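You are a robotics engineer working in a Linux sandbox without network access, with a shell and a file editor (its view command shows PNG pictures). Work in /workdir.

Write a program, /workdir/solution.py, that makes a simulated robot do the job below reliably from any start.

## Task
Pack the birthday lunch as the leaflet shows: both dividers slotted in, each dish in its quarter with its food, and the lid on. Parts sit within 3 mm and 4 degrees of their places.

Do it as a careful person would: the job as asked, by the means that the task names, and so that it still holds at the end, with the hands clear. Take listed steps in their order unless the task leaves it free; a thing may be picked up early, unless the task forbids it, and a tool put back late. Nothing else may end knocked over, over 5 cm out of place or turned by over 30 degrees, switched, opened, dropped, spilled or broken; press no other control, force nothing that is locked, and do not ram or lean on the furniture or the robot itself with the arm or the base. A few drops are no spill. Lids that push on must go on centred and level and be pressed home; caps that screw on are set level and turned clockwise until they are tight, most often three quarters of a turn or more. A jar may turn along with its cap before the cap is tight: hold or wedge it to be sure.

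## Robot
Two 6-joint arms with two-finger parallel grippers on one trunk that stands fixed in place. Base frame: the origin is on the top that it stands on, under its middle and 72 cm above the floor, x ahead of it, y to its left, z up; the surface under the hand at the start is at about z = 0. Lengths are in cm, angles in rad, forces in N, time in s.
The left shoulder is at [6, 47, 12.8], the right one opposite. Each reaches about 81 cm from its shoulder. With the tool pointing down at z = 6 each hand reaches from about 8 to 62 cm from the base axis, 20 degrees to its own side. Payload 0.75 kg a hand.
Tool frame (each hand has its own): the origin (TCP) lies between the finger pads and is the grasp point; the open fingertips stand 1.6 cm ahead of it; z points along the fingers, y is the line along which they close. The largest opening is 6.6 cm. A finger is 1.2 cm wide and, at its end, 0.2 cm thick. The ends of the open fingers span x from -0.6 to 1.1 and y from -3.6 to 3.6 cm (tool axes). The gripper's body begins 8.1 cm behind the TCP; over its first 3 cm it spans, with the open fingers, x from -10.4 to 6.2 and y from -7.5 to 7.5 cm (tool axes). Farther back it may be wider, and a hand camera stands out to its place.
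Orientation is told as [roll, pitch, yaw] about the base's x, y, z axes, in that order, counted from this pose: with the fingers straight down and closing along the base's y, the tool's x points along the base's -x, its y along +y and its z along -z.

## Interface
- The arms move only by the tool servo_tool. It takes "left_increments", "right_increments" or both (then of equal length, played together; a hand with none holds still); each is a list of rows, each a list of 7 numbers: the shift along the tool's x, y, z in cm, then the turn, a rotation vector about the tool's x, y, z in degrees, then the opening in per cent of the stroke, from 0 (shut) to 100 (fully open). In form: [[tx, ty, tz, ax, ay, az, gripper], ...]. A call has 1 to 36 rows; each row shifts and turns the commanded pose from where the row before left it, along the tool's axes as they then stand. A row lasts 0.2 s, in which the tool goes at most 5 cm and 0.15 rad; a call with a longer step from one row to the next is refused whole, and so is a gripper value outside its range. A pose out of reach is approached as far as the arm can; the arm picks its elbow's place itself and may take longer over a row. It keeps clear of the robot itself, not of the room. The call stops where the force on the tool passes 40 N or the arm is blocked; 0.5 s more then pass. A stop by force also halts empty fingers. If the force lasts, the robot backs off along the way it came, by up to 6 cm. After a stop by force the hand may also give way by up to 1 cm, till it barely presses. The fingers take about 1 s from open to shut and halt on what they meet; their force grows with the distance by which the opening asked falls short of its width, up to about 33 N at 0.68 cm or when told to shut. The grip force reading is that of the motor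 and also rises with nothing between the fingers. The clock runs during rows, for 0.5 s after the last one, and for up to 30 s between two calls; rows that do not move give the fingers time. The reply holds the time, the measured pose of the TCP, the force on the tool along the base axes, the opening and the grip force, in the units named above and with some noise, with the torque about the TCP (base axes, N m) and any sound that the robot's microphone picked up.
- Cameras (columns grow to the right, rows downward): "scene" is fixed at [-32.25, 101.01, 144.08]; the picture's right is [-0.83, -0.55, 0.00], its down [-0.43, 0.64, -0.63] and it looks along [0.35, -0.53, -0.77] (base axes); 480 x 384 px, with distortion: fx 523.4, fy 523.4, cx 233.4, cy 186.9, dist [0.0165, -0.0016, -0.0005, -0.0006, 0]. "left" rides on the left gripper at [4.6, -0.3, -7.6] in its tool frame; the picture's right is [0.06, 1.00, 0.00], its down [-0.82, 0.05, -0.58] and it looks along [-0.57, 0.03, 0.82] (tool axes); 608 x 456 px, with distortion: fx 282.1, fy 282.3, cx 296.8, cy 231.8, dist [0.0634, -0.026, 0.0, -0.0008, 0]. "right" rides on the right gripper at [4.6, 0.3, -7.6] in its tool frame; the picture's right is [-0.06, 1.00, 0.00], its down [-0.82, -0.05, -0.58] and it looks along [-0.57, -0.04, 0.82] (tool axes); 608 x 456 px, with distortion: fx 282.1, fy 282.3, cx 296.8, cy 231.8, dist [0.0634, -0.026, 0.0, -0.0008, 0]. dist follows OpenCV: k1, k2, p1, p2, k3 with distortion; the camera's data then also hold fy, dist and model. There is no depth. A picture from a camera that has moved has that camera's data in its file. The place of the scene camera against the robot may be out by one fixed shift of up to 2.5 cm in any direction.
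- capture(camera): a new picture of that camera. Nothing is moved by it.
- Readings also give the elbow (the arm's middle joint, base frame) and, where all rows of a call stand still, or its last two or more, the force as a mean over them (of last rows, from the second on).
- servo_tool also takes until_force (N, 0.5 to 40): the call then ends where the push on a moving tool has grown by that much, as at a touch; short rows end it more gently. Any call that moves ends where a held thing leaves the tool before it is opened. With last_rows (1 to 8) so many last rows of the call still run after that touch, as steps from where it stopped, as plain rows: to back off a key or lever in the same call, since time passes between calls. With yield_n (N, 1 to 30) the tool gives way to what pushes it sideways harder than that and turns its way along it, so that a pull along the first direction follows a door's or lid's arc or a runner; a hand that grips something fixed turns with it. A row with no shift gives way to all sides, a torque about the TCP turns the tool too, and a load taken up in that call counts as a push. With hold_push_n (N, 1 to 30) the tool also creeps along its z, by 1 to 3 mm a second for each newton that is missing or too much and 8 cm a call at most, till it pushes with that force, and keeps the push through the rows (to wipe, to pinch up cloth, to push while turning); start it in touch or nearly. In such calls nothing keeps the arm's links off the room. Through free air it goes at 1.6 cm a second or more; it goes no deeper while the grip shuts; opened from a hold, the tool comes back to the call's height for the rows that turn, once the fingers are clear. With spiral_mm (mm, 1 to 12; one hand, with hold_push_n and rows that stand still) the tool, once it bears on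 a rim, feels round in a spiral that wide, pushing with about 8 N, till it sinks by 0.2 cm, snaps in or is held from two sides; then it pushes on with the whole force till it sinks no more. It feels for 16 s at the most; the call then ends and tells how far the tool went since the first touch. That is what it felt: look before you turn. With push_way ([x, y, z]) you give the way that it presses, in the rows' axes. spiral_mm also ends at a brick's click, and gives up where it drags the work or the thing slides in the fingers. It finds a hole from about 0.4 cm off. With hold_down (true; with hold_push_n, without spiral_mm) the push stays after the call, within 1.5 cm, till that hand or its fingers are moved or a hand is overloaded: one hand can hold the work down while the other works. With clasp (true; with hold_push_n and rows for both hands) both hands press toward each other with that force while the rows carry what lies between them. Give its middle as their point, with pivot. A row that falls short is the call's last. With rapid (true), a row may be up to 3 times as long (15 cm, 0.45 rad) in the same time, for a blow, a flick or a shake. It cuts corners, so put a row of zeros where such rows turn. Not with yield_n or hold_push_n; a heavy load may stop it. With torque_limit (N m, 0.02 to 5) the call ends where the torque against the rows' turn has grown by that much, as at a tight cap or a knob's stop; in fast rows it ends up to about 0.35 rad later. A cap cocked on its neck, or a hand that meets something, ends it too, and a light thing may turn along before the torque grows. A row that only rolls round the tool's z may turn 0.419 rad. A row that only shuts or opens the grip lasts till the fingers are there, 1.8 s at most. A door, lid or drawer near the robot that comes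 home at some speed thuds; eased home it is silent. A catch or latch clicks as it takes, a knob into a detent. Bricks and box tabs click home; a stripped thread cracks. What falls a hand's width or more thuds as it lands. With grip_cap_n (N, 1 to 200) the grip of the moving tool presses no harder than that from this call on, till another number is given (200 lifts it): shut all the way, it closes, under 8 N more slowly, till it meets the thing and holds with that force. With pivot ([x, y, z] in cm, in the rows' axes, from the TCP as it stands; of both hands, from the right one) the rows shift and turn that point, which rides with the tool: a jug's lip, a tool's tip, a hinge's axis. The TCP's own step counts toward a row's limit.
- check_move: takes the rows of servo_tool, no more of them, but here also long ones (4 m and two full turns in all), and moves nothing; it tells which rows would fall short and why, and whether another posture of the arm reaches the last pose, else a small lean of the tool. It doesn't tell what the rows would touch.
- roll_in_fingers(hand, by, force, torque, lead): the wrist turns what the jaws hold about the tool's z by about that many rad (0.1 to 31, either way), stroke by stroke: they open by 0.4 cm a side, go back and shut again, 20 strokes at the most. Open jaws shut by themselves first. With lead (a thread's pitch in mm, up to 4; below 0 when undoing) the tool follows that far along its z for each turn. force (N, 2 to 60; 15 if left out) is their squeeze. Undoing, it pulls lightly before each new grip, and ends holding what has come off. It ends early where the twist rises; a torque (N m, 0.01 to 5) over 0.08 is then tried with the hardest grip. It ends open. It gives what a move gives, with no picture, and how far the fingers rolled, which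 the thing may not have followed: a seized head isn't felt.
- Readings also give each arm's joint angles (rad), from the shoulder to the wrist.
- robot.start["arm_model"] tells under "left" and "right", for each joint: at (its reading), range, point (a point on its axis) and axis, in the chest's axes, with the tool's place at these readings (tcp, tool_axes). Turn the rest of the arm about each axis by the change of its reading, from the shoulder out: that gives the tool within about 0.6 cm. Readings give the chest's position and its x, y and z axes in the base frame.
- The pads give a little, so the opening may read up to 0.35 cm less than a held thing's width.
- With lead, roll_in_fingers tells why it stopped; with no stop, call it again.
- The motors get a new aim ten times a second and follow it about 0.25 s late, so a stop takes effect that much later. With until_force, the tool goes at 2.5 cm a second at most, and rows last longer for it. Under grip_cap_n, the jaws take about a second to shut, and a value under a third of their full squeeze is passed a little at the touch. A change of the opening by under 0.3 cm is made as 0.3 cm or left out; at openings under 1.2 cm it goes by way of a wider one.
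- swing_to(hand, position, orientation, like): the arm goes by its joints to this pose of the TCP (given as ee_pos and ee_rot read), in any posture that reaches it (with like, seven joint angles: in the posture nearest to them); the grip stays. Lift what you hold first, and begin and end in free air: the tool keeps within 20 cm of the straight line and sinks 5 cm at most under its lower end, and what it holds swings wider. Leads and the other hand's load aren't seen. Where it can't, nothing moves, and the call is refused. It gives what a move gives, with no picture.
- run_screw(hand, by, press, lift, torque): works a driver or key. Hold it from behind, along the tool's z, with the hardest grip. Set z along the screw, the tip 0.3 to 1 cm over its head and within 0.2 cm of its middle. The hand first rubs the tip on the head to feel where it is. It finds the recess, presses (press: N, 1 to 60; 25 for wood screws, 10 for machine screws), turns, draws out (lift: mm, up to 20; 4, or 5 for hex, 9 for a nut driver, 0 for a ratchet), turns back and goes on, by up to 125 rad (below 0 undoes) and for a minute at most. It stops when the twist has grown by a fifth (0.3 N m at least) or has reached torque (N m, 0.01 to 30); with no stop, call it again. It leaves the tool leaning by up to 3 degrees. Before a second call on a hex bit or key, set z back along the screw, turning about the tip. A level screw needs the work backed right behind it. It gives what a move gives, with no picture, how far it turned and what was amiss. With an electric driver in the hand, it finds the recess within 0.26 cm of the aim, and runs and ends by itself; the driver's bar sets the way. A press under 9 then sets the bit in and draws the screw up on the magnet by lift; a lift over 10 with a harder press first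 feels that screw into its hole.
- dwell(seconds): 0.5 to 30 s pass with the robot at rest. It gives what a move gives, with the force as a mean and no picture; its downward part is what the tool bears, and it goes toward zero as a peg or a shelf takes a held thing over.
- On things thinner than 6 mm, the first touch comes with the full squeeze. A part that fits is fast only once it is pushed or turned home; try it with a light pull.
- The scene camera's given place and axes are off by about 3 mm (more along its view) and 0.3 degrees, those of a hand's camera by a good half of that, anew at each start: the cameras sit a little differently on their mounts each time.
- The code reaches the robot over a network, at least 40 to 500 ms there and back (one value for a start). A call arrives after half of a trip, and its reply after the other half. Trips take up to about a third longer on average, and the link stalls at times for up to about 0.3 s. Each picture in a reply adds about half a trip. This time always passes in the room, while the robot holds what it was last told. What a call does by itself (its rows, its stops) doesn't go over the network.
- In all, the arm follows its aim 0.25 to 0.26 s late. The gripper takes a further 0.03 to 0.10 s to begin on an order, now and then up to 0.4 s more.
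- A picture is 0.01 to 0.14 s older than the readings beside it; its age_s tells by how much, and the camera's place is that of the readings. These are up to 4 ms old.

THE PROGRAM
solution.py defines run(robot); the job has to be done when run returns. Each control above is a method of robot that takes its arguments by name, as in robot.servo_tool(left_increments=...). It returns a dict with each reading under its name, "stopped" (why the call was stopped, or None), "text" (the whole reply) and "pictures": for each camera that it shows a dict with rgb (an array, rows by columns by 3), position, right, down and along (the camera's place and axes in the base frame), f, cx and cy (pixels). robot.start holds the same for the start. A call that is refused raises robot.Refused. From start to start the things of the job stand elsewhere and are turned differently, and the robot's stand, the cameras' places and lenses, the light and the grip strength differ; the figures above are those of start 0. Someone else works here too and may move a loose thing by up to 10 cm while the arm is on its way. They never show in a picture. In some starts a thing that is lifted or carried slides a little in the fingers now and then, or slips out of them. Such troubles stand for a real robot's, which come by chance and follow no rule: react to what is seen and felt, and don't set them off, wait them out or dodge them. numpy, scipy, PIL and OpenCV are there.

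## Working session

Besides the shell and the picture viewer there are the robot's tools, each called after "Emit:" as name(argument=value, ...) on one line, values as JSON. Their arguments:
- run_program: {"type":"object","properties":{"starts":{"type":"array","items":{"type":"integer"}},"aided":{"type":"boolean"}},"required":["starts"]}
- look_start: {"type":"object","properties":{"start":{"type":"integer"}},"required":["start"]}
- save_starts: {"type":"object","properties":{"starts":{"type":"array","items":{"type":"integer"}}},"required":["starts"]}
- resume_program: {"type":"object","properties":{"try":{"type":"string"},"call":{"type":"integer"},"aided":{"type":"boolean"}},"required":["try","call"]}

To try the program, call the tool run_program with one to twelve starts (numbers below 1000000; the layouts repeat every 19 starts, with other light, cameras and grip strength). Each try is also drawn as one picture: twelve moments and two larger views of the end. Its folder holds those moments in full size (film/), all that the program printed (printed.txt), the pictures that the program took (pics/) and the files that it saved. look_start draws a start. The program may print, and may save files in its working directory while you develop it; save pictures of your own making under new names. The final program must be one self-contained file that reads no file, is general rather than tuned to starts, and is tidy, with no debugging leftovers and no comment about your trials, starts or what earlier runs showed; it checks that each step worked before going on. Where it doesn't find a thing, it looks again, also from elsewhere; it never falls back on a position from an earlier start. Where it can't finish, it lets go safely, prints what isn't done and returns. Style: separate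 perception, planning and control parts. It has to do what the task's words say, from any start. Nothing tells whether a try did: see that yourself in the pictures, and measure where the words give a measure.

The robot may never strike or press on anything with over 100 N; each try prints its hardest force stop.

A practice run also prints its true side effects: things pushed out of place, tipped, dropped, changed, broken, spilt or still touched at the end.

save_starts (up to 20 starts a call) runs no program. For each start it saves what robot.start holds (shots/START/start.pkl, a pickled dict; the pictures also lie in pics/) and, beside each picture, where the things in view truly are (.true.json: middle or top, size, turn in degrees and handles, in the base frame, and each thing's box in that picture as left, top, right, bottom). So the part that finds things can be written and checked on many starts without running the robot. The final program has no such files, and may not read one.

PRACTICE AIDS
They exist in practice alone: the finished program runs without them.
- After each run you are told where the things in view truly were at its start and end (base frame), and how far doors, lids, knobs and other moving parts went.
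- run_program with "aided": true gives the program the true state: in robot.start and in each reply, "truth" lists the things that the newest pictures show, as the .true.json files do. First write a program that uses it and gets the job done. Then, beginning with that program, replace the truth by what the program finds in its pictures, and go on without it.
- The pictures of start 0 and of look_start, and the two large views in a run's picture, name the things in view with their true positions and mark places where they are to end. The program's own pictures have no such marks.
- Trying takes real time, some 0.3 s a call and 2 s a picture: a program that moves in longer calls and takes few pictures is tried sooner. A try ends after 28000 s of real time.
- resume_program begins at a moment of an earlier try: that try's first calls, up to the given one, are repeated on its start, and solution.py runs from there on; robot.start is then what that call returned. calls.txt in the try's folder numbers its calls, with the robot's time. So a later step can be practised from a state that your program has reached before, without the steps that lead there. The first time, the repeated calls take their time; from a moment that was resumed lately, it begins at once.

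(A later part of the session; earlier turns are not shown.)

```bash
cd /workdir && cat src/h_pack.py
```

```text
MOST_TRIES = 16
# How far a thing may be from its goal (sideways, in height, in its turn and in its tilt), by the
# way in which it goes in. A divider's slots and the case's rim do not let a thing down that is off.
ALLOWED = {"plain": np.array([0.27, 0.3, 3.6 * DEG, 4 * DEG]),
           "slot": np.array([0.6, 1.1, 2 * DEG, 4 * DEG]),
           "plug": np.array([1.2, 0.28, 4 * DEG, 2 * DEG])}
AIMED_FOR = {"plain": np.array([0.16, 0.3, 2.2 * DEG, 4 * DEG]),
             "slot": ALLOWED["slot"],
             "plug": np.array([1.2, 0.28, 4 * DEG, 1 * DEG])}


@dataclass
class Load:
    """What the working hand holds."""
    thing: Thing
    leg: Leg
    held: np.ndarray     # its pose in the tool frame
    width: float         # the opening at which the fingers met it

    @property
    def points(self):
        return apply(self.held, self.thing.kind.box)

    @property
    def resting(self):
        """Its pose in the tool frame once it stands on something and no longer droops."""
        closing = self.held[:3, :3] @ self.leg.hold[:3, 1]
        return pose(PAD, turn((-np.arctan2(closing[2], closing[1]), 0, 0))) @ pose(-PAD) @ self.held


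class Packer:
    """Does the job, thing by thing."""

    def __init__(self, robot):
        chest = np.array(robot.start["chest position"])
        calibration = Calibration({hand: Kinematics(robot.start["arm_model"][hand], chest) for hand in SIDES})
        self.world = World(calibration)
        self.planner = Planner(self.world)
        self.arms = {hand: Arm(robot, hand, calibration) for hand in SIDES}
        self.arm = self.arms["right"]
        self.load, self.case_in_doubt = None, False

    # ---- getting about

    def use(self, hand):
        """Makes one arm the working one, and parks the other. A stop of either arm resets the aims of both."""
        if hand != self.arm.hand:
            self.travel(self.planner.parking(self.arm.hand))
            self.arm = self.arms[hand]
            self.arm.synchronise()

    def load_points(self):
        return [self.load.points] if self.load else []

    def rise(self):
        above = self.planner.aloft(self.arm.tool, self.load_points())
        if above[2, 3] > self.arm.tool[2, 3] + 0.3:
            self.arm.follow(self.arm.kinematics.lift(self.arm.q, above, 1.5 if self.load else 2.5, self.arm.true_pose))
        if not self.arm.in_step and not self.load:
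            self.arm.synchronise()

    def travel(self, target):
        """Takes the hand over everything to a pose, or to above it if it is low."""
        self.rise()
        load = self.load_points()
        self.arm.follow(self.planner.crossing(self.arm.hand, self.arm.q, self.planner.aloft(target, load), load), 1)

    # ---- looking

    def pictures(self, hand, point, distance, sights=ONE_SIGHT, yaw=None, along=None):
        """Pictures of a point, from a hand if it can see it, else from the other."""
        def plan(arm):
            facing = yaw_of(arm.tool @ pose(rotation=FINGERS_DOWN)) if yaw is None else yaw
            tools, cost = self.planner.viewpoints(arm.hand, arm.camera, point, distance, sights, facing, along)
            return cost + 4 * (arm.hand != hand), arm.hand, tools

        cost, hand, tools = min(map(plan, self.arms.values()), key=lambda option: option[0])
        if not np.isfinite(cost):
            raise Trouble("no hand can look at a place")
        self.use(hand)
        self.arm.open()
        views = []
        for tool in tools:
            self.travel(tool)
            views.append(self.arm.look())
        return views

    def get_bearings(self):
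        """Looks over the table, and measures each arm's errors against the case."""
        views = []
        for hand, side in SIDES.items():
            own = [self.pictures(hand, np.array([x, y * side, 2]), 33, yaw=0)[0] for x, y in LOOKOUTS[:3]]
            self.arm.mount = measure_mount(own)
            for view in own:
                view.remount(self.arm.mount)
            views += own
        self.world.find_case(views)
        for hand in reversed(SIDES):
            self.gauge(hand, ((-20, 21), (-75, 20), (20, 16)))
        for view in views:
            view.tool = self.world.calibration.tool(view.hand, view.q)
            self.world.take_in(view)
        self.world.note_stands()

    def gauge(self, hand, standpoints):
        """Measures an arm against the case's rim from some standpoints (yaw, distance)."""
        for attempt in range(3):
            results = [self.world.register(self.pictures(hand, apply(self.world.case, CASE_HEIGHT * UP), distance,
                                                         yaw=(yaw + 25 * attempt) * DEG * SIDES[hand])[0])
                       for yaw, distance in standpoints]
            if 2 * sum(results) > len(results):
                return
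            self.world.find_case([self.pictures(hand, np.array([27, y, 2]), 36, yaw=0)[0] for y in (12, -12)])
        raise Trouble("the case was not found")

    def search(self, thing):
        """Looks over the table for a thing, nearest first to where it was last seen."""
        targets = [(np.array([x, y * side, 2]), None) for x, y in LOOKOUTS for side in SIDES.values()]
        if thing.last is not None:
            targets.append((apply(thing.last, thing.kind.middle), thing.kind.heading_at(thing.last)))
            targets.sort(key=lambda target: length(target[0] - thing.last[:3, 3]))
        for point, along in targets:
            with suppress(Trouble):
                views = self.pictures("left" if point[1] > 0 else "right", point, 28,
                                      yaw=0.8 * np.sin(2 * thing.tries), along=along)
                self.world.take_in(views[0], thing)
                sighting = self.world.locate(thing, views)
                if sighting:
                    return self.world.claim(thing, sighting.place, sighting.score)
        thing.not_at.clear()
        raise Trouble(f"the {thing.name} was not found")

    def examine(self, thing, hand):
        """Finds out just how a thing lies."""
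        kind, place = thing.kind, self.world.place(thing)
        middle = apply(place, kind.middle)
        views = self.pictures(hand, middle, max(15, 11 + kind.radius), STEREO_SIGHTS,
                              2.4 * thing.tries if thing.tries else None, kind.heading_at(place))
        seated = thing.packed is not None and kind.seat != "plain"
        rim_in_sight = thing.packed is not None and kind.seat != "plug"
        if rim_in_sight and not any([self.world.register(view) for view in views]):
            self.gauge(self.arm.hand, ((0, 21),))
            raise Trouble("the case's rim did not show")
        sighting = seated and self.world.locate_seated(thing, views) or self.world.locate(thing, views)
        if sighting is None:
            thing.not_at += [middle] * (thing.tries > 2)
            if thing.packed is None or thing.tries > 1:
                self.world.note(thing, None, 0.0)
            raise Trouble(f"the {thing.name} is not where it was seen")
        self.world.claim(thing, sighting.place, sighting.score)
        self.world.take_in(views[0], thing)
        if length(apply(sighting.place, kind.middle) - middle) > 3:
            raise Trouble(f"the {thing.name} lies elsewhere than it was seen")

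    def look_at_load(self):
        """Measures how the load sits in the hand. Returns the picture, with the load left out."""
        view, load = self.arm.look(), self.load
        load.held, slid = seen_in_hand(load.thing.kind, view, load.held)
        if slid and load.leg.to_goal and load.thing.kind.seat != "plain":
            raise Trouble(f"the {load.thing.name} has slid in the fingers")
        view.hide(apply(view.tool, load.points))
        return view

    # ---- taking and letting go

    def take(self, thing, leg):
        arm, opening = self.arm, self.planner.opening(thing, self.world.place(thing), leg)

        def over_it():
            place = self.world.place(thing)
            tool = place @ leg.hold
            way_out = unit(UP - tool[2, 1] * tool[:3, 1])
            return shifted(tool, way_out * (np.max((apply(place, thing.kind.box) - apply(tool, PAD)) @ way_out) + 1.1))

        self.travel(over_it())
        view = arm.look()
        if thing.packed is not None and thing.kind.seat != "plug":
            self.world.register(view)
        self.world.confirm(thing, view, 0.6)
        arm.grip(opening)
        arm.move(self.planner.aloft(over_it()))
        arm.move(over_it(), 2.0)
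        arm.settle(over_it(), 0.12, 0.25, tries=5)
        self.world.confirm(thing, arm.look(), 0.08)
        place = self.world.place(thing)
        arm.move(place @ leg.hold, 0.6)
        arm.settle(place @ leg.hold, 0.12, 0.15, tries=4)
        before = arm.tool
        arm.grip(0, thing.kind.squeeze)
        if abs(arm.width - leg.width + 0.1) > min(0.45, 0.25 + 0.1 * leg.width) or arm.width < 0.4 * leg.width:
            trouble = Trouble(f"the fingers closed on {arm.width} cm instead of the {thing.name}")
            arm.grip(opening)
            raise trouble
        at_touch = min(before, arm.tool, key=lambda tool: tool[2, 3])
        self.load = Load(thing, leg, gripped(inverse(at_touch) @ place, leg.hold), arm.width)
        self.world.note(thing, None, 0.0)
        self.rise()

    def let_go(self):
        """Opens the fingers and takes them away. If a dish is in their way, they open a little higher up."""
        thing, leg, place = self.load.thing, self.load.leg, self.arm.tool @ self.load.resting
        opening = self.planner.opening(thing, place, replace(leg, hold=inverse(self.load.resting)))
        self.arm.grip(opening)
        for _ in range(3):
            if thing.kind.is_food and self.arm.width < opening - 0.12:
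                self.arm.grip(0)
                self.arm.move(raised(self.arm.tool, 0.35), 0.5)
                self.arm.grip(opening)
        self.load = None
        self.world.note(thing, place, FOUND)
        self.rise()

    # ---- putting down

    def tool_for(self, place):
        return place @ inverse(self.load.resting)

    def bring(self, place, speed=1.0, **options):
        """Moves the load in a straight line to a pose."""
        return self.arm.move(self.tool_for(place), speed, **options)

    def steady(self, place, **tolerances):
        return self.arm.settle(self.tool_for(place), **tolerances)

    def lower(self, place, speed):
        """Lowers the load onto something. A dish that hangs askew is held lightly, so that it can come level."""
        self.bring(place, speed, **({"grip_cap_n": LIGHT_SQUEEZE} if self.load.thing.kind.hangs_by_wall else {}))

    def press_home(self, place, speed):
        """Lowers the load to a pose till it bears on something, and checks that it got there."""
        if not self.bring(raised(place, -1.0), speed, until_force=12):
            raise Trouble(f"the {self.load.thing.name} met nothing to bear on")
        if (self.arm.tool @ self.load.resting)[2, 3] > place[2, 3] + 0.45:
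            raise Trouble(f"the {self.load.thing.name} did not go all the way down")

    def deliver(self):
        """Takes the load to the end of its leg and lets it go."""
        leg, seat = self.load.leg, self.load.thing.kind.seat
        view = self.look_at_load()
        if not leg.to_goal:
            self.set_aside(leg.end)
        elif seat == "plug":
            self.plug_in(leg.end)
        else:
            self.sight_rim(view)
            self.travel(self.tool_for(self.world.case @ leg.end))
            self.slot_in(leg.end) if seat == "slot" else self.set_in(leg.end)
        self.let_go()

    def sight_rim(self, view):
        """Measures the loaded hand against the case's rim, near the load's goal."""
        for rise in (0, 4, 8):
            over = self.planner.aloft(self.tool_for(self.world.case @ self.load.leg.end), self.load_points())
            self.travel(self.planner.rim_standpoint(view, over, rise))
            if self.world.register(self.look_at_load()):
                return
        self.case_in_doubt = True
        raise Trouble("the case's rim did not show")

    def set_aside(self, place):
        self.travel(self.tool_for(place))
        self.bring(raised(place, 2.2), 1.5)
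        self.steady(raised(place, 2.2), aside=0.12, height=0.2, tries=5)
        if self.load.thing.kind.seat == "plain":
            self.lower(raised(place, 0.05), 0.5)
        else:
            self.bring(raised(place, -1.0), 0.4, until_force=12)

    def set_in(self, goal):
        def over(height):
            return raised(self.world.case @ goal, height)

        self.arm.settle(self.planner.aloft(self.tool_for(over(0)), self.load_points()), 0.15, 0.4, tries=3)
        self.bring(over(2.2), 1.5)
        self.world.register(self.look_at_load())
        self.lower(over(0.15), 0.6)
        self.steady(over(0.15), tries=15)

    def slot_in(self, goal):
        """Dips one end of a divider into the case, slides that to the wall, levels it, and lowers it
        with a slight sway, so that both ends find their slots."""
        half, end = self.load.thing.kind.solids[0].half[0], np.sign(self.load.held[0, 0])
        corner = np.array([end * half, 0, 0])

        def dipped(rise, outward, height, aside=0.0):
            tipped = pose(corner + (end * outward, aside, height - CASE_FLOOR), turn((0, end * rise / (2 * half), 0)))
            return self.world.case @ goal @ tipped @ pose(-corner)

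        self.bring(dipped(1.4, -0.45, 6.1))
        self.steady(dipped(1.4, -0.45, 6.1), aside=0.15, height=0.2, tries=4)
        if not self.world.register(self.look_at_load()):
            self.case_in_doubt = True
            raise Trouble("the case's rim did not show")
        self.bring(dipped(1.4, -0.45, 5.05), 0.5)
        self.steady(dipped(1.4, -0.45, 5.05), aside=0.08, spin=0.4 * DEG, tilt=0.7 * DEG)
        self.world.calibration.loosen_case(0.2, 0.015)
        for step in ((1.4, 0.2, 5.05), (0, 0.2, 5.05)):
            self.bring(dipped(*step), 0.15)
        self.arm.trace([self.tool_for(dipped(0, 0.05, 5.05 - share, 0.25 * np.sin(6 * np.pi * share)))
                        for share in np.linspace(0, 1, 25)])
        self.press_home(self.world.case @ goal, 0.4)

    def plug_in(self, goal):
        """Lowers the lid in small circles, so that its skirt finds the case's mouth."""
        place = self.world.case @ goal
        self.travel(self.tool_for(place))
        self.look_at_load()
        self.bring(raised(place, 1.2))
        self.steady(raised(place, 1.2), aside=0.1, spin=0.4 * DEG, tilt=0.7 * DEG)
        self.case_in_doubt = True
        self.arm.trace([self.tool_for(shifted(place, 0.3 * np.sin(np.pi * share) ** 0.5 * heading(6 * np.pi * share)
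                                              + 0.8 * (1 - share) * UP)) for share in np.linspace(0, 1, 30)])
        self.press_home(place, 0.2)

    # ---- the job

    def is_home(self, thing, limits):
        return np.all(self.world.miss(thing) < limits[thing.kind.seat])

    def pack(self, thing, limits):
        """Works on a thing till it is seen to be at its goal."""
        for _ in range(MOST_TRIES):
            try:
                self.recover()
                if thing.place is None:
                    self.search(thing)
                self.examine(thing, self.hand_for(thing))
                if self.is_home(thing, limits if thing.carries < 3 else ALLOWED):
                    return
                self.carry(thing)
            except Trouble as trouble:
                print(f"{thing.name}: {trouble}")
                thing.tries += 1
        raise Trouble(f"the {thing.name} could not be put in its place")

    def hand_for(self, thing):
        with suppress(Trouble):
            if thing.packed is None:
                return self.planner.next_leg(thing, self.arm.hand).hand
        return self.arm.hand

    def carry(self, thing):
        leg = self.planner.next_leg(thing, self.arm.hand, 0.7 * thing.tries)
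        if leg.hand != self.arm.hand:
            self.examine(thing, leg.hand)
            leg = self.planner.next_leg(thing, self.arm.hand, 0.7 * thing.tries)
            self.use(leg.hand)
        if thing.packed is None:
            thing.origin = thing.place
        if thing.kind.seat == "plug" and thing.packed is not None:
            leg = self.planner.refuge(thing, leg) if thing.carries % 2 == 0 else leg
        elif thing.kind.seat == "plug":
            self.gauge(leg.hand, ((-80, 21), (-100, 18)))
            self.use(leg.hand)
        self.take(thing, leg)
        thing.carries += leg.to_goal
        self.deliver()

    def recover(self):
        """Frees the hand after a trouble, and finds the case again if it may have moved."""
        if self.load:
            thing = self.load.thing
            self.arm.grip(0, thing.kind.squeeze)
            if self.arm.width < max(self.load.width - 0.8, 0.4 * self.load.width):
                fallen = levelled(thing.kind, self.arm.tool @ self.load.held)
                thing.last, self.load = raised(fallen, LYING_LEVEL - fallen[2, 3]), None
                print(f"The {thing.name} slipped out of the fingers.")
            else:
                self.load.leg = self.planner.refuge(thing, self.load.leg)
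                self.rise()
                self.deliver()
        self.rise()
        if self.case_in_doubt and self.world.things[-1].packed is None:
            self.gauge(self.arm.hand, ((0, 21),))
            self.case_in_doubt = False

    def work(self):
        """Packs the things in the leaflet's order, and looks them all over before the lid goes on."""
        *contents, cover = self.world.things
        self.get_bearings()
        for thing in contents:
            self.pack(thing, AIMED_FOR)
        for _ in range(4):
            carries = [thing.carries for thing in contents]
            for thing in contents[2:]:
                self.pack(thing, ALLOWED)
            if carries == [thing.carries for thing in contents]:
                break
        self.pack(cover, AIMED_FOR)

    def finish(self):
        """Lets go of what is held, and takes the hand clear."""
        with suppress(Trouble):
            self.recover()
        with suppress(Trouble):
            if self.load:
                self.arm.move(raised(self.arm.tool, -self.arm.tool[2, 3]), 0.5, until_force=6)
                self.let_go()
            self.travel(self.planner.parking(self.arm.hand))


def gripped(held, hold):
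    """A thing's pose in the tool frame once the closing fingers have centred and squared it."""
    squared = Rotation.align_vectors([(0, 1, 0)], [held[:3, :3] @ hold[:3, 1]])[0].as_matrix()
    held = pose(PAD, squared) @ pose(-PAD) @ held
    return shifted(held, (0, -apply(held @ hold, PAD)[1], 0))


def run(robot):
    packer = Packer(robot)
    try:
        packer.work()
        print("The lunch is packed.")
    except Trouble as trouble:
        left = [thing.name for thing in packer.world.things if not packer.is_home(thing, ALLOWED)]
        print(f"Stopped, since {trouble}. Not done: {', '.join(left)}.")
    finally:
        packer.finish()
```

```bash
cd /workdir && cat src/f_kin.py src/f_plan.py
```

```text
# =====================================================================================
# Planning
# =====================================================================================

class Kinematics:
    """The six joints of one arm, as the robot describes them."""

    def __init__(self, model, chest):
        self.used = [i for i, axis in enumerate(model["axis"]) if any(axis)]
        self.at = np.array(model["at"])[self.used]
        self.limits = np.array(model["range"])[self.used]
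        self.axes = unit(np.array(model["axis"])[self.used])
        self.points = np.array(model["point"])[self.used] + chest
        axes = Rotation.from_matrix(np.array(model["tool_axes"]).T).as_matrix()
        self.tool = pose(np.array(model["tcp"]) + chest, axes)
        self.shoulder = self.points[1]
        self.wrist_back = length(self.tool[:3, 3] - self.points[4])
        self.upper_arm = length(self.points[2] - self.points[1])
        self.forearm = length(self.points[4] - self.points[2])

    def chain(self, q):
        """The tool's pose, and the joints' axes and points."""
        link, axes, points = np.eye(4), np.zeros((6, 3)), np.zeros((6, 3))
        for j in range(6):
            axes[j], points[j] = link[:3, :3] @ self.axes[j], apply(link, self.points[j])
            spin = turn(self.axes[j] * (q[j] - self.at[j]))
            link = link @ pose(self.points[j] - spin @ self.points[j], spin)
        return link @ self.tool, axes, points

    def forward(self, q):
        return self.chain(q)[0]

    def jacobian(self, q):
        tool, axes, points = self.chain(q)
        return np.vstack([np.cross(axes, tool[:3, 3] - points).T, axes.T])

    def weight_torques(self, q):
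        """Rough torques (N m) of the arm's own weight about its joints."""
        tool, axes, points = self.chain(q)
        masses = np.array([0, 0.8, 0.32, 0.41, 0, 0.8])
        middles = (points + np.vstack([points[1:], tool[:3, 3]])) / 2
        levers = [masses[j:] @ (middles[j:] - points[j]) for j in range(6)]
        return (np.cross(levers, -0.0981 * UP) * axes).sum(1)

    def solve(self, target, q, forward):
        """Joint angles near q that bring the tool to the target."""
        q = np.array(q, float)
        for _ in range(30):
            error = step_between(forward(q), target)
            if length(error[:3]) < 2e-3 and length(error[3:]) < 5e-5:
                return q
            change = np.linalg.lstsq(self.jacobian(q), error, rcond=1e-5)[0]
            q += change * min(1, 0.4 / np.abs(change).max())
        raise Trouble("a pose is out of reach")

    def line(self, q, target, speed, forward):
        """Joint angles along a straight line to the target, speed cm apart. The hand turns about
        the vertical, the way round that its wrist allows."""
        start = forward(q)
        short_way = wrap(np.arctan2(target[1, 1], target[0, 1]) - np.arctan2(start[1, 1], start[0, 1]))
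        step = step_between(start, pose(target[:3, 3], turn(-short_way * UP) @ target[:3, :3]))
        for spin in (short_way, short_way - np.copysign(2 * np.pi, short_way)):
            count = int(max(length(step[:3]) / speed, (length(step[3:]) + abs(spin)) / 0.135)) + 1
            joints = [q]
            for share in np.arange(1, count + 1) / count:
                between = nudged(nudged(start, step * share), np.r_[0, 0, 0, 0, 0, spin * share])
                joints.append(self.solve(between, joints[-1], forward))
            if self.can_follow(np.array(joints)):
                return np.array(joints[1:])
        raise Trouble("a move would take a joint past its limit")

    def lift(self, q, target, speed, forward):
        """Joint angles that raise the tool to a target, or else as high by the shoulder alone."""
        with suppress(Trouble):
            return self.line(q, target, speed, forward)
        rise = target[2, 3] - forward(q)[2, 3]
        return q + np.outer(np.linspace(0, rise, int(rise / speed) + 2)[1:], np.eye(6)[1] / self.jacobian(q)[2, 1])

    def bow(self, q, target, speed, forward, up, out):
        """Joint angles that lead evenly to the target's usual posture, but for a bow up and out."""
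        change = wrap(self.solve(target, self.at, forward)) - q
        count = int(np.max((np.abs(change) + 3 * up) * (60, 50, 50, 30, 30, 30)) / speed) + 2
        share = np.linspace(0, 1, count + 1)
        joints = q + np.outer(share, change) + np.outer(np.sin(np.pi * share), (-out, -up, 0, 0, up / 2, 0))
        if not self.can_follow(joints):
            raise Trouble("a move would take a joint past its limit")
        return joints[1:]

    def can_follow(self, joints):
        within = (joints[1:] > self.limits[:, 0] + 0.02) & (joints[1:] < self.limits[:, 1] - 0.02)
        spare = [self.upper_arm + self.forearm - length(self.chain(q)[2][4] - self.shoulder) for q in joints]
        return np.all(within) and np.abs(np.diff(joints, axis=0)).max() < 0.4 and min(spare) > min(0.8, spare[0] - 0.01)

    def refine(self, q, tool):
        """Read joint angles, made finer by the tool's read pose."""
        weights = np.array([100, 100, 100, 2000, 2000, 2000])
        jacobian = self.jacobian(q) * weights[:, None]
        error = step_between(self.forward(q), tool) * weights
        return q + np.linalg.solve(jacobian.T @ jacobian + 100 ** 2 * np.eye(6), jacobian.T @ error)

    def strain(self, tools):
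        """How awkward each of some poses is for the arm; infinite for those it cannot take."""
        wrist = tools[:, :3, 3] - self.wrist_back * tools[:, :3, 2] - self.shoulder
        stretch, radius = length(wrist), length(wrist[:, :2])
        at_wrist = (self.forearm ** 2 + stretch ** 2 - self.upper_arm ** 2) / (2 * self.forearm * stretch)
        slope = np.arctan2(wrist[:, 2], radius) - np.arccos(np.clip(at_wrist, -1, 1))
        forearm = np.c_[unit(wrist[:, :2]) * np.cos(slope)[:, None], np.sin(slope)]
        bend = np.arccos(np.clip((forearm * tools[:, :3, 2]).sum(1), -1, 1))
        roll = np.arccos(np.clip((unit(np.cross(forearm, tools[:, :3, 2])) * tools[:, :3, 1]).sum(1), -1, 1))
        spare = self.upper_arm + self.forearm - stretch
        margins = np.array([(spare - 1.3) / 4.5, (radius - 13.5) / 5, (bend - 0.3) / 0.3,
                            (self.limits[4, 1] - 0.12 - bend) / 0.3, (self.limits[5, 1] - 0.2 - roll) / 0.4])
        return np.where(margins.min(0) > 0, 2.5 * (np.maximum(1 - margins, 0) ** 2).sum(0), np.inf)


CRUISE = CASE_HEIGHT + 1.7
FULL_OPENING = 6.6
SIDES = {"left": 1, "right": -1}

# Points on the outside of one finger (with the jaws shut) and of the hand's body.
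FINGER_POINTS = np.array([(x, y, FINGERTIP - h) for h in np.r_[0:4:0.3, 4.4:8:0.8] for x, y in (
    (-0.2 - 0.353 * h, 0.09 * h), (-0.2 - 0.353 * h, min(0.15 + 0.39 * h, 2.8)), (0.33, min(0.25 + 0.4 * h, 2.8)),
    (0.85 + 0.21 * h, min(0.32 + 0.4 * h, 2.8)), (0.85 + 0.21 * h, 0.09 * h))])
BODY_POINTS = np.array([(x, y, z) for z in (-8.1, -12.0) for xs, ys in (
    (np.linspace(-10.4, 6.2, 8), (-3, 3)), ((-3, 3), (-7.5, -5, 5, 7.5))) for x in xs for y in ys])

# Directions in the tool frame along which a camera sees past the fingers.
ONE_SIGHT = np.array([[-0.25, 0, 1]])
STEREO_SIGHTS = np.array([[-0.14, -0.2, 1], [-0.36, 0.2, 1]])

# Points of the table to search over on the left, and spots where a thing may be put down on its way.
LOOKOUTS = ((14, 14), (29, 12), (34, 36), (42, 14), (22, 34), (22, 58), (40, 56), (8, 26))
RELAY_SPOTS = [(x, side * y) for x, y in ((11.5, 0), (11.5, 5), (11.5, 10), (11.5, 18), (9, 9), (18, 0), (25, 0), (32, 0),
                                         (37, 0), (18, 7), (25, 7), (35, 6), (9, 13)) for side in (1, -1) if y or side > 0]
RELAY_COST = 5.0


def hand_points(tools, openings):
    """Points on the fingers and the body, for each of some poses and openings."""
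    finger = FINGER_POINTS + np.multiply.outer(np.broadcast_to(openings, len(tools)), (0, 0.5, 0))[:, None]
    points = np.hstack([finger, finger * (1, -1, 1), np.tile(BODY_POINTS, (len(tools), 1, 1))])
    return points @ tools[:, :3, :3].transpose(0, 2, 1) + tools[:, None, :3, 3]


@cache
def holds_of(kind):
    """The ways to hold a kind of thing: the tool's poses in its frame, their widths and costs."""
    pitches = np.r_[0, 6, -6, 12, -12, 18, -18, 25, -25, 35, -35, 45, -45, 55, -55] * DEG
    ways = []
    for grip, flip, pitch in itertools.product(kind.grips, (np.pi / 2, -np.pi / 2), pitches):
        axes = turn(grip.lean * np.cross(UP, heading(grip.closing))) @ hand_axes(grip.closing + flip, pitch)
        ways.append((pose(grip.point, axes) @ pose(-PAD), grip.width, grip.cost))
    return [np.array(column) for column in zip(*ways)]


@dataclass
class Leg:
    """One carry of a thing."""
    hand: str
    hold: np.ndarray   # the tool's pose in the thing's frame
    width: float
    end: np.ndarray    # where the thing is set down: in the case's frame if that is its goal
    to_goal: bool
    cost: float


class Planner:
    """Chooses hands, holds, viewpoints and ways through the air."""

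    def __init__(self, world):
        self.world, self.kinematics = world, world.calibration.kinematics

    # ---- ways

    @staticmethod
    def parking(hand):
        return pose((27, 44 * SIDES[hand], 16), hand_axes(0))

    @staticmethod
    def aloft(tool, load=()):
        """The pose, raised till the hand and the points of its load pass over everything."""
        lowest = apply(tool, np.vstack([FINGER_POINTS, BODY_POINTS, *load]))[:, 2].min()
        return raised(tool, max(CRUISE - lowest, 0))

    def crossing(self, hand, q, target, load=()):
        """Joint angles that take the tool to the target through free air: in a straight line,
        else joint by joint, in a bow that leads up or away from the trunk."""
        arm, forward = self.kinematics[hand], partial(self.world.calibration.tool, hand)
        speed = 3.0 if len(load) else 4.5
        ways = [partial(arm.line, q, target, speed, forward)]
        ways += [partial(arm.bow, q, target, speed, forward, up, out) for out in (0, 0.4) for up in (0.1, 0.25, 0.45)]
        for way in ways:
            with suppress(Trouble):
                joints = way()
                points = np.array([apply(forward(row), np.vstack([FINGER_POINTS[:5], BODY_POINTS, *load]))
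                                   for row in (q, *joints)])
                gaps = np.minimum(self.world.clearance(points), points[..., 2] - CRUISE + 1.5).min(1)
                if gaps.min() > min(0.5, gaps[0] - 0.2, gaps[-1] - 0.2):
                    return joints
        raise Trouble("there is no free way to a pose")

    # ---- viewpoints

    def viewpoints(self, hand, camera, point, distance, sights, yaw, along=None):
        """Tool poses from which the camera sees a point along each of the sights, with a yaw near the
        given one. A long thing's heading may be given: it is to lie across the picture."""
        yaws, pitches = (grid.ravel() for grid in np.meshgrid(np.arange(0, 360, 15) * DEG, np.arange(-30, 65, 7) * DEG))
        axes = np.array([hand_axes(*angles) for angles in zip(yaws, pitches)])
        steepness = -(axes @ unit(sights.mean(0)))[:, 2]
        cost = 14 * (1 - steepness) + 0.5 * (1 - np.cos(yaws - yaw))
        if along is not None:
            cost += 4 * np.cos(yaws - along) ** 2
        options = []
        for sight in unit(sights):
            tools = np.tile(np.eye(4), (len(axes), 1, 1))
            tools[:, :3, :3], tools[:, :3, 3] = axes, point - axes @ (distance * sight + camera)
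            points = hand_points(tools, FULL_OPENING)
            tools[:, 2, 3] += np.maximum(CRUISE - points[..., 2].min(1), 0)
            gaps = self.world.clearance(hand_points(tools, FULL_OPENING)).min(1)
            cost += np.where(gaps > 0.8, 0.4 * self.kinematics[hand].strain(tools) + 0.5 * np.maximum(1.7 - gaps, 0), np.inf)
            options.append(tools)
        return [tools[cost.argmin()] for tools in options], cost.min()

    def rim_standpoint(self, view, tool, least_rise):
        """A pose near the given one from which the camera sees sides of the case's rim of both
        directions, past what hides parts of the given view."""
        shifts = np.array(list(itertools.product(range(-8, 9, 2), range(-8, 9, 2), (least_rise, least_rise + 3))))
        tools, rim = np.array([shifted(tool, shift) for shift in shifts]), apply(self.world.case, RIM_POINTS)
        seen = view.sees(view.lens(np.array([apply(inverse(tool @ view.mount), rim) for tool in tools])),
                         cv2.dilate(view.hidden, np.ones((25, 25))))
        fewest = np.minimum(*(seen[:, RIM_AXES == axis].sum(1) for axis in (0, 1)))
        cost = 0.7 * length(shifts) - np.minimum(fewest, 28) + self.kinematics[view.hand].strain(tools)
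        cost[self.world.clearance(hand_points(tools, view.width)).min(1) < 1] = np.inf
        return tools[cost.argmin()] if np.isfinite(cost.min()) else tool

    # ---- holds

    def room(self, thing, place, tools, openings):
        """The least gap between the hand and all else, for some poses of the tool at a thing."""
        points = hand_points(tools, openings)
        gaps = np.minimum(self.world.clearance(points, thing), points[..., 2] - BOARD_HEIGHT + 0.1)
        body = apply(inverse(place), points[:, -len(BODY_POINTS):])
        return np.min([gaps.min(1)] + [solid.distance(body).min(1) for solid in thing.kind.solids], 0)

    def opening(self, thing, place, leg):
        """The opening that keeps the fingers as far from the thing as from its neighbours."""
        gaps = np.arange(0.2, 0.85, 0.05)
        openings = np.minimum(leg.width + 2 * gaps, FULL_OPENING)
        room = self.room(thing, place, np.tile(place @ leg.hold, (len(gaps), 1, 1)), openings)
        return openings[np.argmax((room >= np.minimum(gaps, room[0] - 0.01)) * gaps)]

    def efforts(self, hand, thing, place, usable):
        """For each usable hold, how awkward it is to take a thing or let it go at a place."""
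        holds, widths, _ = holds_of(thing.kind)
        tools = place @ holds
        high = tools.copy()
        high[:, 2, 3] += max(CRUISE - place[2, 3], 0)
        lean = np.arccos(np.clip(-tools[:, 2, 2], -1, 1))
        cost = np.maximum(self.kinematics[hand].strain(tools), self.kinematics[hand].strain(high))
        cost = np.where(usable & (lean < 62 * DEG), cost + (lean / (24 * DEG)) ** 2, np.inf)
        chosen = np.flatnonzero(np.isfinite(cost))
        if len(chosen):
            room = self.room(thing, place, tools[chosen], widths[chosen] + 0.4)
            cost[chosen] += np.where(room > -0.25, 16 * np.maximum(0.45 - room, 0) ** 2, np.inf)
        return cost

    def next_leg(self, thing, active, shake=0.0):
        """The next carry on a thing's cheapest way to its goal: straight there, or to a spot
        where it can be taken anew. Shake varies the choice after a failure."""
        holds, widths, costs = holds_of(thing.kind)
        costs = costs + shake * np.random.default_rng(thing.tries).random(len(costs))
        every, place = np.ones(len(holds), bool), self.world.place(thing)
        goals = [self.world.goal(thing) @ flat_pose(0, 0, 0, yaw) for yaw in thing.kind.like_turns]
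        takes = {hand: self.efforts(hand, thing, place, every) + costs + 0.3 * (hand != active) for hand in SIDES}
        puts = {hand: np.array([self.efforts(hand, thing, self.world.case @ goal, every) for goal in goals])
                for hand in SIDES}
        legs = []
        for hand in SIDES:
            total = takes[hand] + puts[hand]
            goal, k = np.unravel_index(total.argmin(), total.shape)
            legs.append(Leg(hand, holds[k], widths[k], goals[goal], True, total.min()))
        if min(leg.cost for leg in legs) > RELAY_COST:
            for relay in self.relays(thing):
                there = {hand: self.efforts(hand, thing, relay, every) for hand in SIDES}
                rest = min((there[hand] + costs + puts[hand].min(0)).min() for hand in SIDES)
                for hand in SIDES:
                    k = (takes[hand] + there[hand]).argmin()
                    cost = takes[hand][k] + there[hand][k] + rest + RELAY_COST
                    legs.append(Leg(hand, holds[k], widths[k], relay, False, cost))
        best = min(legs, key=lambda leg: leg.cost)
        if not np.isfinite(best.cost):
            raise Trouble(f"no hand can take the {thing.name} as it lies")
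        return best

    def refuge(self, thing, leg):
        """A leg that ends a carry early: on the bare table, or where the thing lay before."""
        same = np.abs(holds_of(thing.kind)[0] - leg.hold).max((1, 2)) < 1e-6
        spots = [(relay @ flat_pose(0, 0, 0, yaw), 1) for relay in self.relays(thing) for yaw in thing.kind.like_turns[:5]]
        spots.append((thing.origin, 50 * (tilt_of(thing.origin) > 6 * DEG or thing.kind.seat == "slot")))
        costs = [self.efforts(leg.hand, thing, spot, same).min() + extra for spot, extra in spots]
        order = np.argsort(costs + 3 * np.random.default_rng(thing.tries).random(len(costs)) * (not leg.to_goal))
        return replace(leg, end=spots[order[0]][0] if np.isfinite(min(costs)) else thing.origin, to_goal=False)

    def relays(self, thing):
        """Upright poses that touch nothing, at the first few spots of bare table that have room."""
        outline = np.vstack([np.linspace(a, b, 12) for a, b in itertools.combinations(thing.kind.box, 2)])

        def has_room(relay):
            points = apply(relay, outline)
            return self.world.is_bare(points) and self.world.clearance(points, thing).min() > 1

        yaws = np.arange(0, thing.kind.repeat or 0.1, 30 * DEG)
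        by_spot = ([*filter(has_room, (flat_pose(x, y, 0, yaw) for yaw in yaws))] for x, y in RELAY_SPOTS)
        return itertools.chain(*itertools.islice(filter(len, by_spot), 8))
```

```bash
cd /workdir && cat src/g_arm.py dev.py sm.py
```

```text
# =====================================================================================
# Control
# =====================================================================================

def read_pose(reading, hand):
    axes = Rotation.from_euler("xyz", reading[f"{hand}_ee_rot"]).as_matrix() @ FINGERS_DOWN
    return pose(reading[f"{hand}_ee_pos"], axes)


def picture_pose(picture):
    axes = np.c_[picture["right"], picture["down"], picture["along"]]
    return pose(picture["position"], Rotation.from_matrix(axes).as_matrix())


class Arm:
    """Moves one hand to true poses, making up for the joints' friction, and takes its pictures."""

    # By how much a joint's aim has to lead it, going down and going up, at a usual load.
    LEADS = np.array([[-1.8, -30, -12.5, -2.6, -4, -2.4], [1.8, -5, -1.5, 2.6, 4, 2.4]]) * 1e-3
    # Steps smaller than these are not worth trying: the joints stick and slip by more.
    SMALLEST = np.array([0.5, 1, 1, 4, 1.5, 3]) * 1e-3
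    NIMBLE = np.array([True, False, False, False, True, True])

    def __init__(self, robot, hand, calibration):
        self.robot, self.hand, self.calibration = robot, hand, calibration
        self.kinematics = calibration.kinematics[hand]
        self.q = self.kinematics.at
        self.take(robot.start)
        self.aim, self.lead = self.kinematics.forward(self.q), np.zeros(6)
        self.leads, self.in_step = self.LEADS.copy(), False
        self.opening = 100.0
        self.given_mount = self.mount = inverse(read_pose(robot.start, hand)) @ picture_pose(robot.start["pictures"][hand])
        self.last_view_q = self.q

    # ---- readings

    def take(self, reading):
        self.reading = reading
        angles = np.array(reading[f"{self.hand}_joint angles"])[self.kinematics.used]
        self.q = self.kinematics.refine(angles, read_pose(reading, self.hand))

    @property
    def tool(self):
        return self.true_pose(self.q)

    def true_pose(self, q):
        return self.calibration.tool(self.hand, q)

    @property
    def camera(self):
        """The camera's place in the tool frame."""
        return self.mount[:3, 3]

    @property
    def width(self):
        return self.reading[f"{self.hand}_grip_width"]

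    @property
    def force(self):
        return np.array(self.reading[f"{self.hand}_ft_force"])

    def look(self):
        picture = self.robot.capture(camera=self.hand)["pictures"][self.hand]
        self.q = self.kinematics.refine(self.q, picture_pose(picture) @ inverse(self.given_mount))
        self.calibration.arm_moved(self.hand, np.abs(self.q - self.last_view_q).max())
        self.last_view_q = self.q
        return View(picture, self.hand, self.q, self.tool, self.mount, self.width)

    # ---- moves

    def load(self, q):
        """How the friction at q compares with that at a usual load."""
        usual = np.array([0, 6.5, 3.0, 0, 0, 0])
        return np.where(usual > 0, (1 + np.abs(self.kinematics.weight_torques(q))) / (1 + usual), 1)

    def lead_for(self, q, way):
        """The lead of each joint that is to go one way (+1 or -1); those at 0 keep theirs."""
        return np.where(way == 0, self.lead, np.where(way > 0, self.leads[1], self.leads[0]) * self.load(q))

    def resting_lead(self):
        """The leads at which shoulder and elbow stop creeping, and the other joints stay as they are."""
        kept = self.kinematics.refine(self.q + self.lead, self.aim) - self.q
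        return np.where(self.NIMBLE, kept, self.leads.mean(0) * self.load(self.q))

    def send(self, aims, then_open=None, **options):
        """Plays commanded poses, and then perhaps a new opening. Returns why the robot stopped, or None."""
        rows, starts = [], []
        for aim in aims:
            step = inverse(self.aim) @ aim
            shift, spin = step[:3, 3], turn_vector(step[:3, :3])
            count = int(max(length(shift) / 4.9, length(spin) / 0.145)) + 1
            for k in range(count):
                starts.append(self.aim @ pose(shift * k / count, turn(spin * k / count)))
                rows.append([*(turn(-spin * k / count) @ shift / count), *(spin / count / DEG), self.opening])
            self.aim = aim
        if then_open is not None:
            self.opening = then_open
            rows, starts = rows + [[0] * 6 + [then_open]] * 2, starts + [self.aim] * 2
        for first in range(0, len(rows), 36):
            chunk = [[float(value) for value in row] for row in rows[first:first + 36]]
            try:
                self.take(self.robot.servo_tool(**{f"{self.hand}_increments": chunk}, **options))
            except self.robot.Refused as refusal:
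                self.aim = starts[first]
                raise Trouble(f"a move was refused: {refusal}") from refusal
            stopped = self.reading["stopped"]
            if stopped:
                self.aim, self.in_step = self.aim_after_stop(stopped, starts[first:], chunk), False
                self.lead = self.kinematics.refine(self.q, self.aim) - self.q
                return stopped
        return None

    def aim_after_stop(self, reason, starts, rows):
        measured = read_pose(self.reading, self.hand)
        if "row's line" not in reason:
            return measured
        index = int(reason.split("row ")[1].split()[0].rstrip(":")) - 1
        shift, spin = np.array(rows[index][:3]), np.array(rows[index][3:6]) * DEG
        share = apply(inverse(starts[index]), measured[:3, 3]) @ shift / max(shift @ shift, 1e-9)
        return starts[index] @ pose(shift * share, turn(spin * np.clip(share, 0, 1)))

    def synchronise(self):
        """Makes the commanded pose known exactly. The hand has to be in free air."""
        angles = Rotation.from_matrix(self.aim[:3, :3] @ FINGERS_DOWN).as_euler("xyz")
        with suppress(self.robot.Refused):
            self.take(self.robot.swing_to(hand=self.hand, position=self.aim[:3, 3].tolist(),
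                                          orientation=angles.tolist()))
            self.in_step = True

    def follow(self, joints, rest=0, **options):
        """Goes through joint angles, one row each. Tells whether a touch that was felt for ended it."""
        aims, anchor, way = [], self.q.copy(), np.zeros(6)
        for q in joints:
            moving = np.abs(q - anchor) > np.maximum(self.SMALLEST, 2e-3)
            way[moving], anchor[moving] = np.sign(q - anchor)[moving], q[moving]
            self.lead = self.lead_for(q, way)
            aims.append(self.kinematics.forward(q + self.lead))
        before = self.q
        stopped = self.send(aims + aims[-1:] * rest, **options)
        if stopped and "until_force" in options and "row's line" in stopped:
            return True
        if stopped:
            raise Trouble(f"the {self.hand} arm stopped: {stopped}")
        if np.abs(joints[-1] - self.q).max() > 0.15:
            self.aim, self.lead, self.in_step = read_pose(self.reading, self.hand), np.zeros(6), False
            raise Trouble(f"the {self.hand} arm did not follow its path")
        if "until_force" not in options:
            self.learn(joints[-1], way * (np.abs(joints[-1] - before) > 0.01), 0.4)
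        return False

    def learn(self, wanted, way, gain):
        short = np.clip(wanted - self.q, -0.012, 0.012) / self.load(self.q)
        for row, sign in enumerate((-1, 1)):
            self.leads[row] += np.where(way == sign, gain * short, 0)
        self.leads = np.clip(self.leads, self.LEADS - 0.02, self.LEADS + 0.02)

    def move(self, target, speed=3.0, rest=0, **options):
        return self.follow(self.kinematics.line(self.q, target, speed, self.true_pose), rest, **options)

    def trace(self, targets):
        """Goes through some poses that lie close together."""
        joints = [self.q]
        for target in targets:
            joints.append(self.kinematics.solve(target, joints[-1], self.true_pose))
        self.follow(np.array(joints[1:]))

    def settle(self, target, aside=0.06, height=0.12, spin=0.8 * DEG, tilt=1.2 * DEG, tries=10):
        """Corrects the pose in small steps till the pads are within some tolerances of the target.
        Once height and tilt are good, shoulder and elbow rest, since they stick the most."""
        for _ in range(tries):
            error = step_between(self.tool @ pose(PAD), target @ pose(PAD))
            rough = abs(error[2]) > height or length(error[3:5]) > tilt
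            if not rough and length(error[:2]) < aside and abs(error[5]) < spin:
                return True
            jacobian = self.kinematics.jacobian(self.q)
            jacobian[:3] += np.cross(jacobian[3:].T, self.tool[:3, :3] @ PAD).T
            used = np.ones(6, bool) if rough else self.NIMBLE
            weights = np.array([1, 1, 1, 15, 15, 15] if rough else [1, 1, 0.3, 2, 2, 15])
            change = np.zeros(6)
            change[used] = np.linalg.lstsq(jacobian[:, used] * weights[:, None], error * weights, rcond=1e-4)[0]
            change *= np.abs(change) > self.SMALLEST
            wanted, way = self.q + change, np.sign(change)
            self.lead = np.where(way == 0, self.resting_lead(), self.lead_for(wanted, way))
            stopped = self.send([self.kinematics.forward(wanted + self.lead)] * 2)
            if stopped:
                raise Trouble(f"the {self.hand} arm stopped: {stopped}")
            self.learn(wanted, way, 0.3)
        return False

    def grip(self, width, force=None):
        """Lets the arm rest and sets the opening; a force caps the squeeze from now on."""
        self.lead = self.resting_lead()
        self.send([self.kinematics.forward(self.q + self.lead)], np.clip(100 * width / FULL_OPENING, 0, 100),
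                  **({"grip_cap_n": force} if force else {}))

    def open(self):
        """Opens the fingers fully in the course of the next move."""
        self.opening = 100.0




# ---------------- development wrapper
import pickle,time,traceback
np.set_printoptions(precision=2,suppress=True,linewidth=200)
NAMES={'long divider':'long divider','short divider':'short divider','blue dish':'blue oblong dish','green dish':'green oblong dish','white dish':'white round dish','pink dish':'pink round dish','salmon':'grilled salmon piece','omelette':'omelette slice','pumpkin':'simmered pumpkin piece','rice':'moulded rice','lid':'lacquer lid'}
LOG=[]; EV=open('events.txt','w')
class Proxy:
    def __init__(s,robot): s.r=robot; s.start=robot.start; s.Refused=robot.Refused; s.n=0; s.f=open('texts.txt','w'); s.truth=None; s.t=0
    def __getattr__(s,name):
        def call(**k):
            out=getattr(s.r,name)(**k); s.n+=1; s.t=out.get('time',s.t)
            if out.get('truth'): s.truth=out['truth']
            lines=[l for l in out['text'].split('\n') if not l.startswith(('left_','right_','chest','time'))]
            h='left' if 'left_increments' in k or k.get('hand')=='left' or k.get('camera')=='left' else 'right'
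            s.f.write(f"{s.n} {name} {h} t={out.get('time')} pos={out.get(h+'_ee_pos')} F={out.get(h+'_ft_force')} w={out.get(h+'_grip_width')} ff={out.get(h+'_finger_force')} | {' '.join(lines)[:400]}\n"); s.f.flush()
            return out
        return call
def ev(*a): print(PX.n,*a,file=EV,flush=True)
def ps(T): return 'None' if T is None else f"({T[0,3]:.2f} {T[1,3]:.2f} {T[2,3]:.2f} y{yaw_of(T)/DEG:.1f} t{tilt_of(T)/DEG:.1f})"
def tru(thing,near):
    c=[t for t in PX.truth or [] if t['name']==NAMES[thing.name]]
    if not c or near is None: return ''
    t=min(c,key=lambda t:length(np.array(t['centre'])-near[:3,3])); return f"true({t['centre'][0]} {t['centre'][1]} {t['foot_top_z'][0]} y{t['yaw']} t{t['tilt']})"
def wrapm(cls,name,after):
    f=getattr(cls,name)
    def g(self,*a,**k):
        r=f(self,*a,**k); after(self,r,*a,**k); return r
    setattr(cls,name,g)
def _look(self,v):
    LOG.append(dict(n=PX.n,hand=v.hand,q=v.q,f=v.focal,c=v.centre,dist=v.dist,width=v.width,view=v,truth=PX.truth,case=PK.world.case.copy(),load=PK.load and PK.load.thing.name,held=PK.load and PK.load.held,
      things=[(t.name,t.place,t.packed,t.trust) for t in PK.world.things]))
    if len(LOG)>14: _strip(LOG[-15])
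def _strip(l):
    v=l.pop('view',None)
    if v is not None: l.update(tool=v.tool.copy(),mount=v.mount.copy())
wrapm(Arm,'look',_look)
wrapm(World,'register',lambda s,r,v:ev('  rim',r,ps(s.case)) if not r or VERBOSE else None)
wrapm(World,'locate',lambda s,r,t,vs:ev('locate',t.name,vs[0].hand[0],r and f"{r.score:.2f}/{r.seen:.2f} {ps(r.place)} {tru(t,r.place)}"))
wrapm(World,'locate_seated',lambda s,r,t,vs:ev('seated',t.name,vs[0].hand[0],r and f"{r.score:.2f}/{r.seen:.2f} {ps(r.place)} {tru(t,r.place)}"))
wrapm(Packer,'press_home',lambda s,r,p,v:ev('  pressed',ps(s.arm.tool@s.load.resting),s.arm.force,s.arm.reading['stopped']))
_cf=World.confirm
def _confirm(s,t,v,d):
    a=s.place(t); r=_cf(s,t,v,d); ev('  confirm',f'{r.score:.2f}/{r.seen:.2f}',(step_between(a,t.place)*[1,1,1,57.3,57.3,57.3])[[0,1,2,5]])
World.confirm=_confirm
_st=Packer.steady
def _steady(s,p,**k):
    n=PX.n; r=_st(s,p,**k)
    if not r or k.get('tries',10)>=10: ev('  steady',r,PX.n-n,step_between(p,s.arm.tool@s.load.resting)*[1,1,1,57.3,57.3,57.3])
Packer.steady=_steady
wrapm(Packer,'is_home',lambda s,r,t,lim:t.packed is not None and ev('  home',r,s.world.miss(t)*[1,1,57.3,57.3],ps(t.packed)))
wrapm(Packer,'take',lambda s,r,t,l:ev('  took',l.hand[0],'goal' if l.to_goal else 'relay',f"cost {l.cost:.1f} pitch {np.degrees(np.arccos(min(1,-l.hold[2,2]))):.0f} w {s.arm.width}"))
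_sih=seen_in_hand
def seen_in_hand(kind,view,held,*a,**k):
    r=_sih(kind,view,held,*a,**k); h,sc=r; m=pose(kind.middle); ev('  inhand','SLID' if sc else 'firm',step_between(held@m,h@m)*[1,1,1,57.3,57.3,57.3],tru(PK.load.thing,view.tool@h),ps(view.tool@h) if PX.truth else ''); return r
_print=print
def print(*a,**k):
    _print(*a,**k)
    if 'file' not in k: ev('!!',*a)
wrapm(Packer,'let_go',lambda s,r:ev('  leads',s.arm.hand[0],*np.round((s.arm.leads-Arm.LEADS)*1e3).astype(int)))
VERBOSE=False
def main(pk):
    try: pk.work(); _print('packed')
    except Trouble as e: print('STOPPED',e)
    finally: pk.finish()
def run(robot):
    global PX,PK
    PX=Proxy(robot); PK=Packer(PX)
    try: main(PK)
    except Exception: _print(traceback.format_exc()[-900:]); ev(traceback.format_exc())
    finally:
        for l in LOG: _strip(l)
        pickle.dump(LOG,open('log.pkl','wb')); _print('calls',PX.n,'t',PX.t)
# compact summary of runs: sm.py <run prefix> [full]
import sys,glob,re
for d in sorted(glob.glob(f'/workdir/runs/{sys.argv[1]}*')):
    ev=open(d+'/events.txt').read().split('\n'); out=[]; last=None; seq=''
    for l in ev:
        m=re.match(r'(\d+) (locate|seated) (.*?) [lr] ',l)
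        if m and m[3]!=last: last=m[3]; seq+=f" |{m[1]} {last.split()[0][:5]} "
        m=re.match(r'\d+ +took (\w) (\w+)',l)
        if m: seq+=m[1].upper() if m[2]=='goal' else m[1]
        m=re.match(r'\d+ +home (\w+) \[(.*?)\]',l)
        if m: v=[float(x) for x in m[2].split()]; seq+=f"{'' if m[1]=='True' else 'x'}({100*v[0]:.0f}{','+format(v[2],'.1f') if v[2]>1.5 else ''})"
        if 'SLID' in l: seq+='~'
        if '!!' in l or 'Error' in l: out.append(l[:150]); seq+='!'
    print(d.split('/')[-1],seq); print('   '+'\n   '.join(out[:12])) if out else None
```

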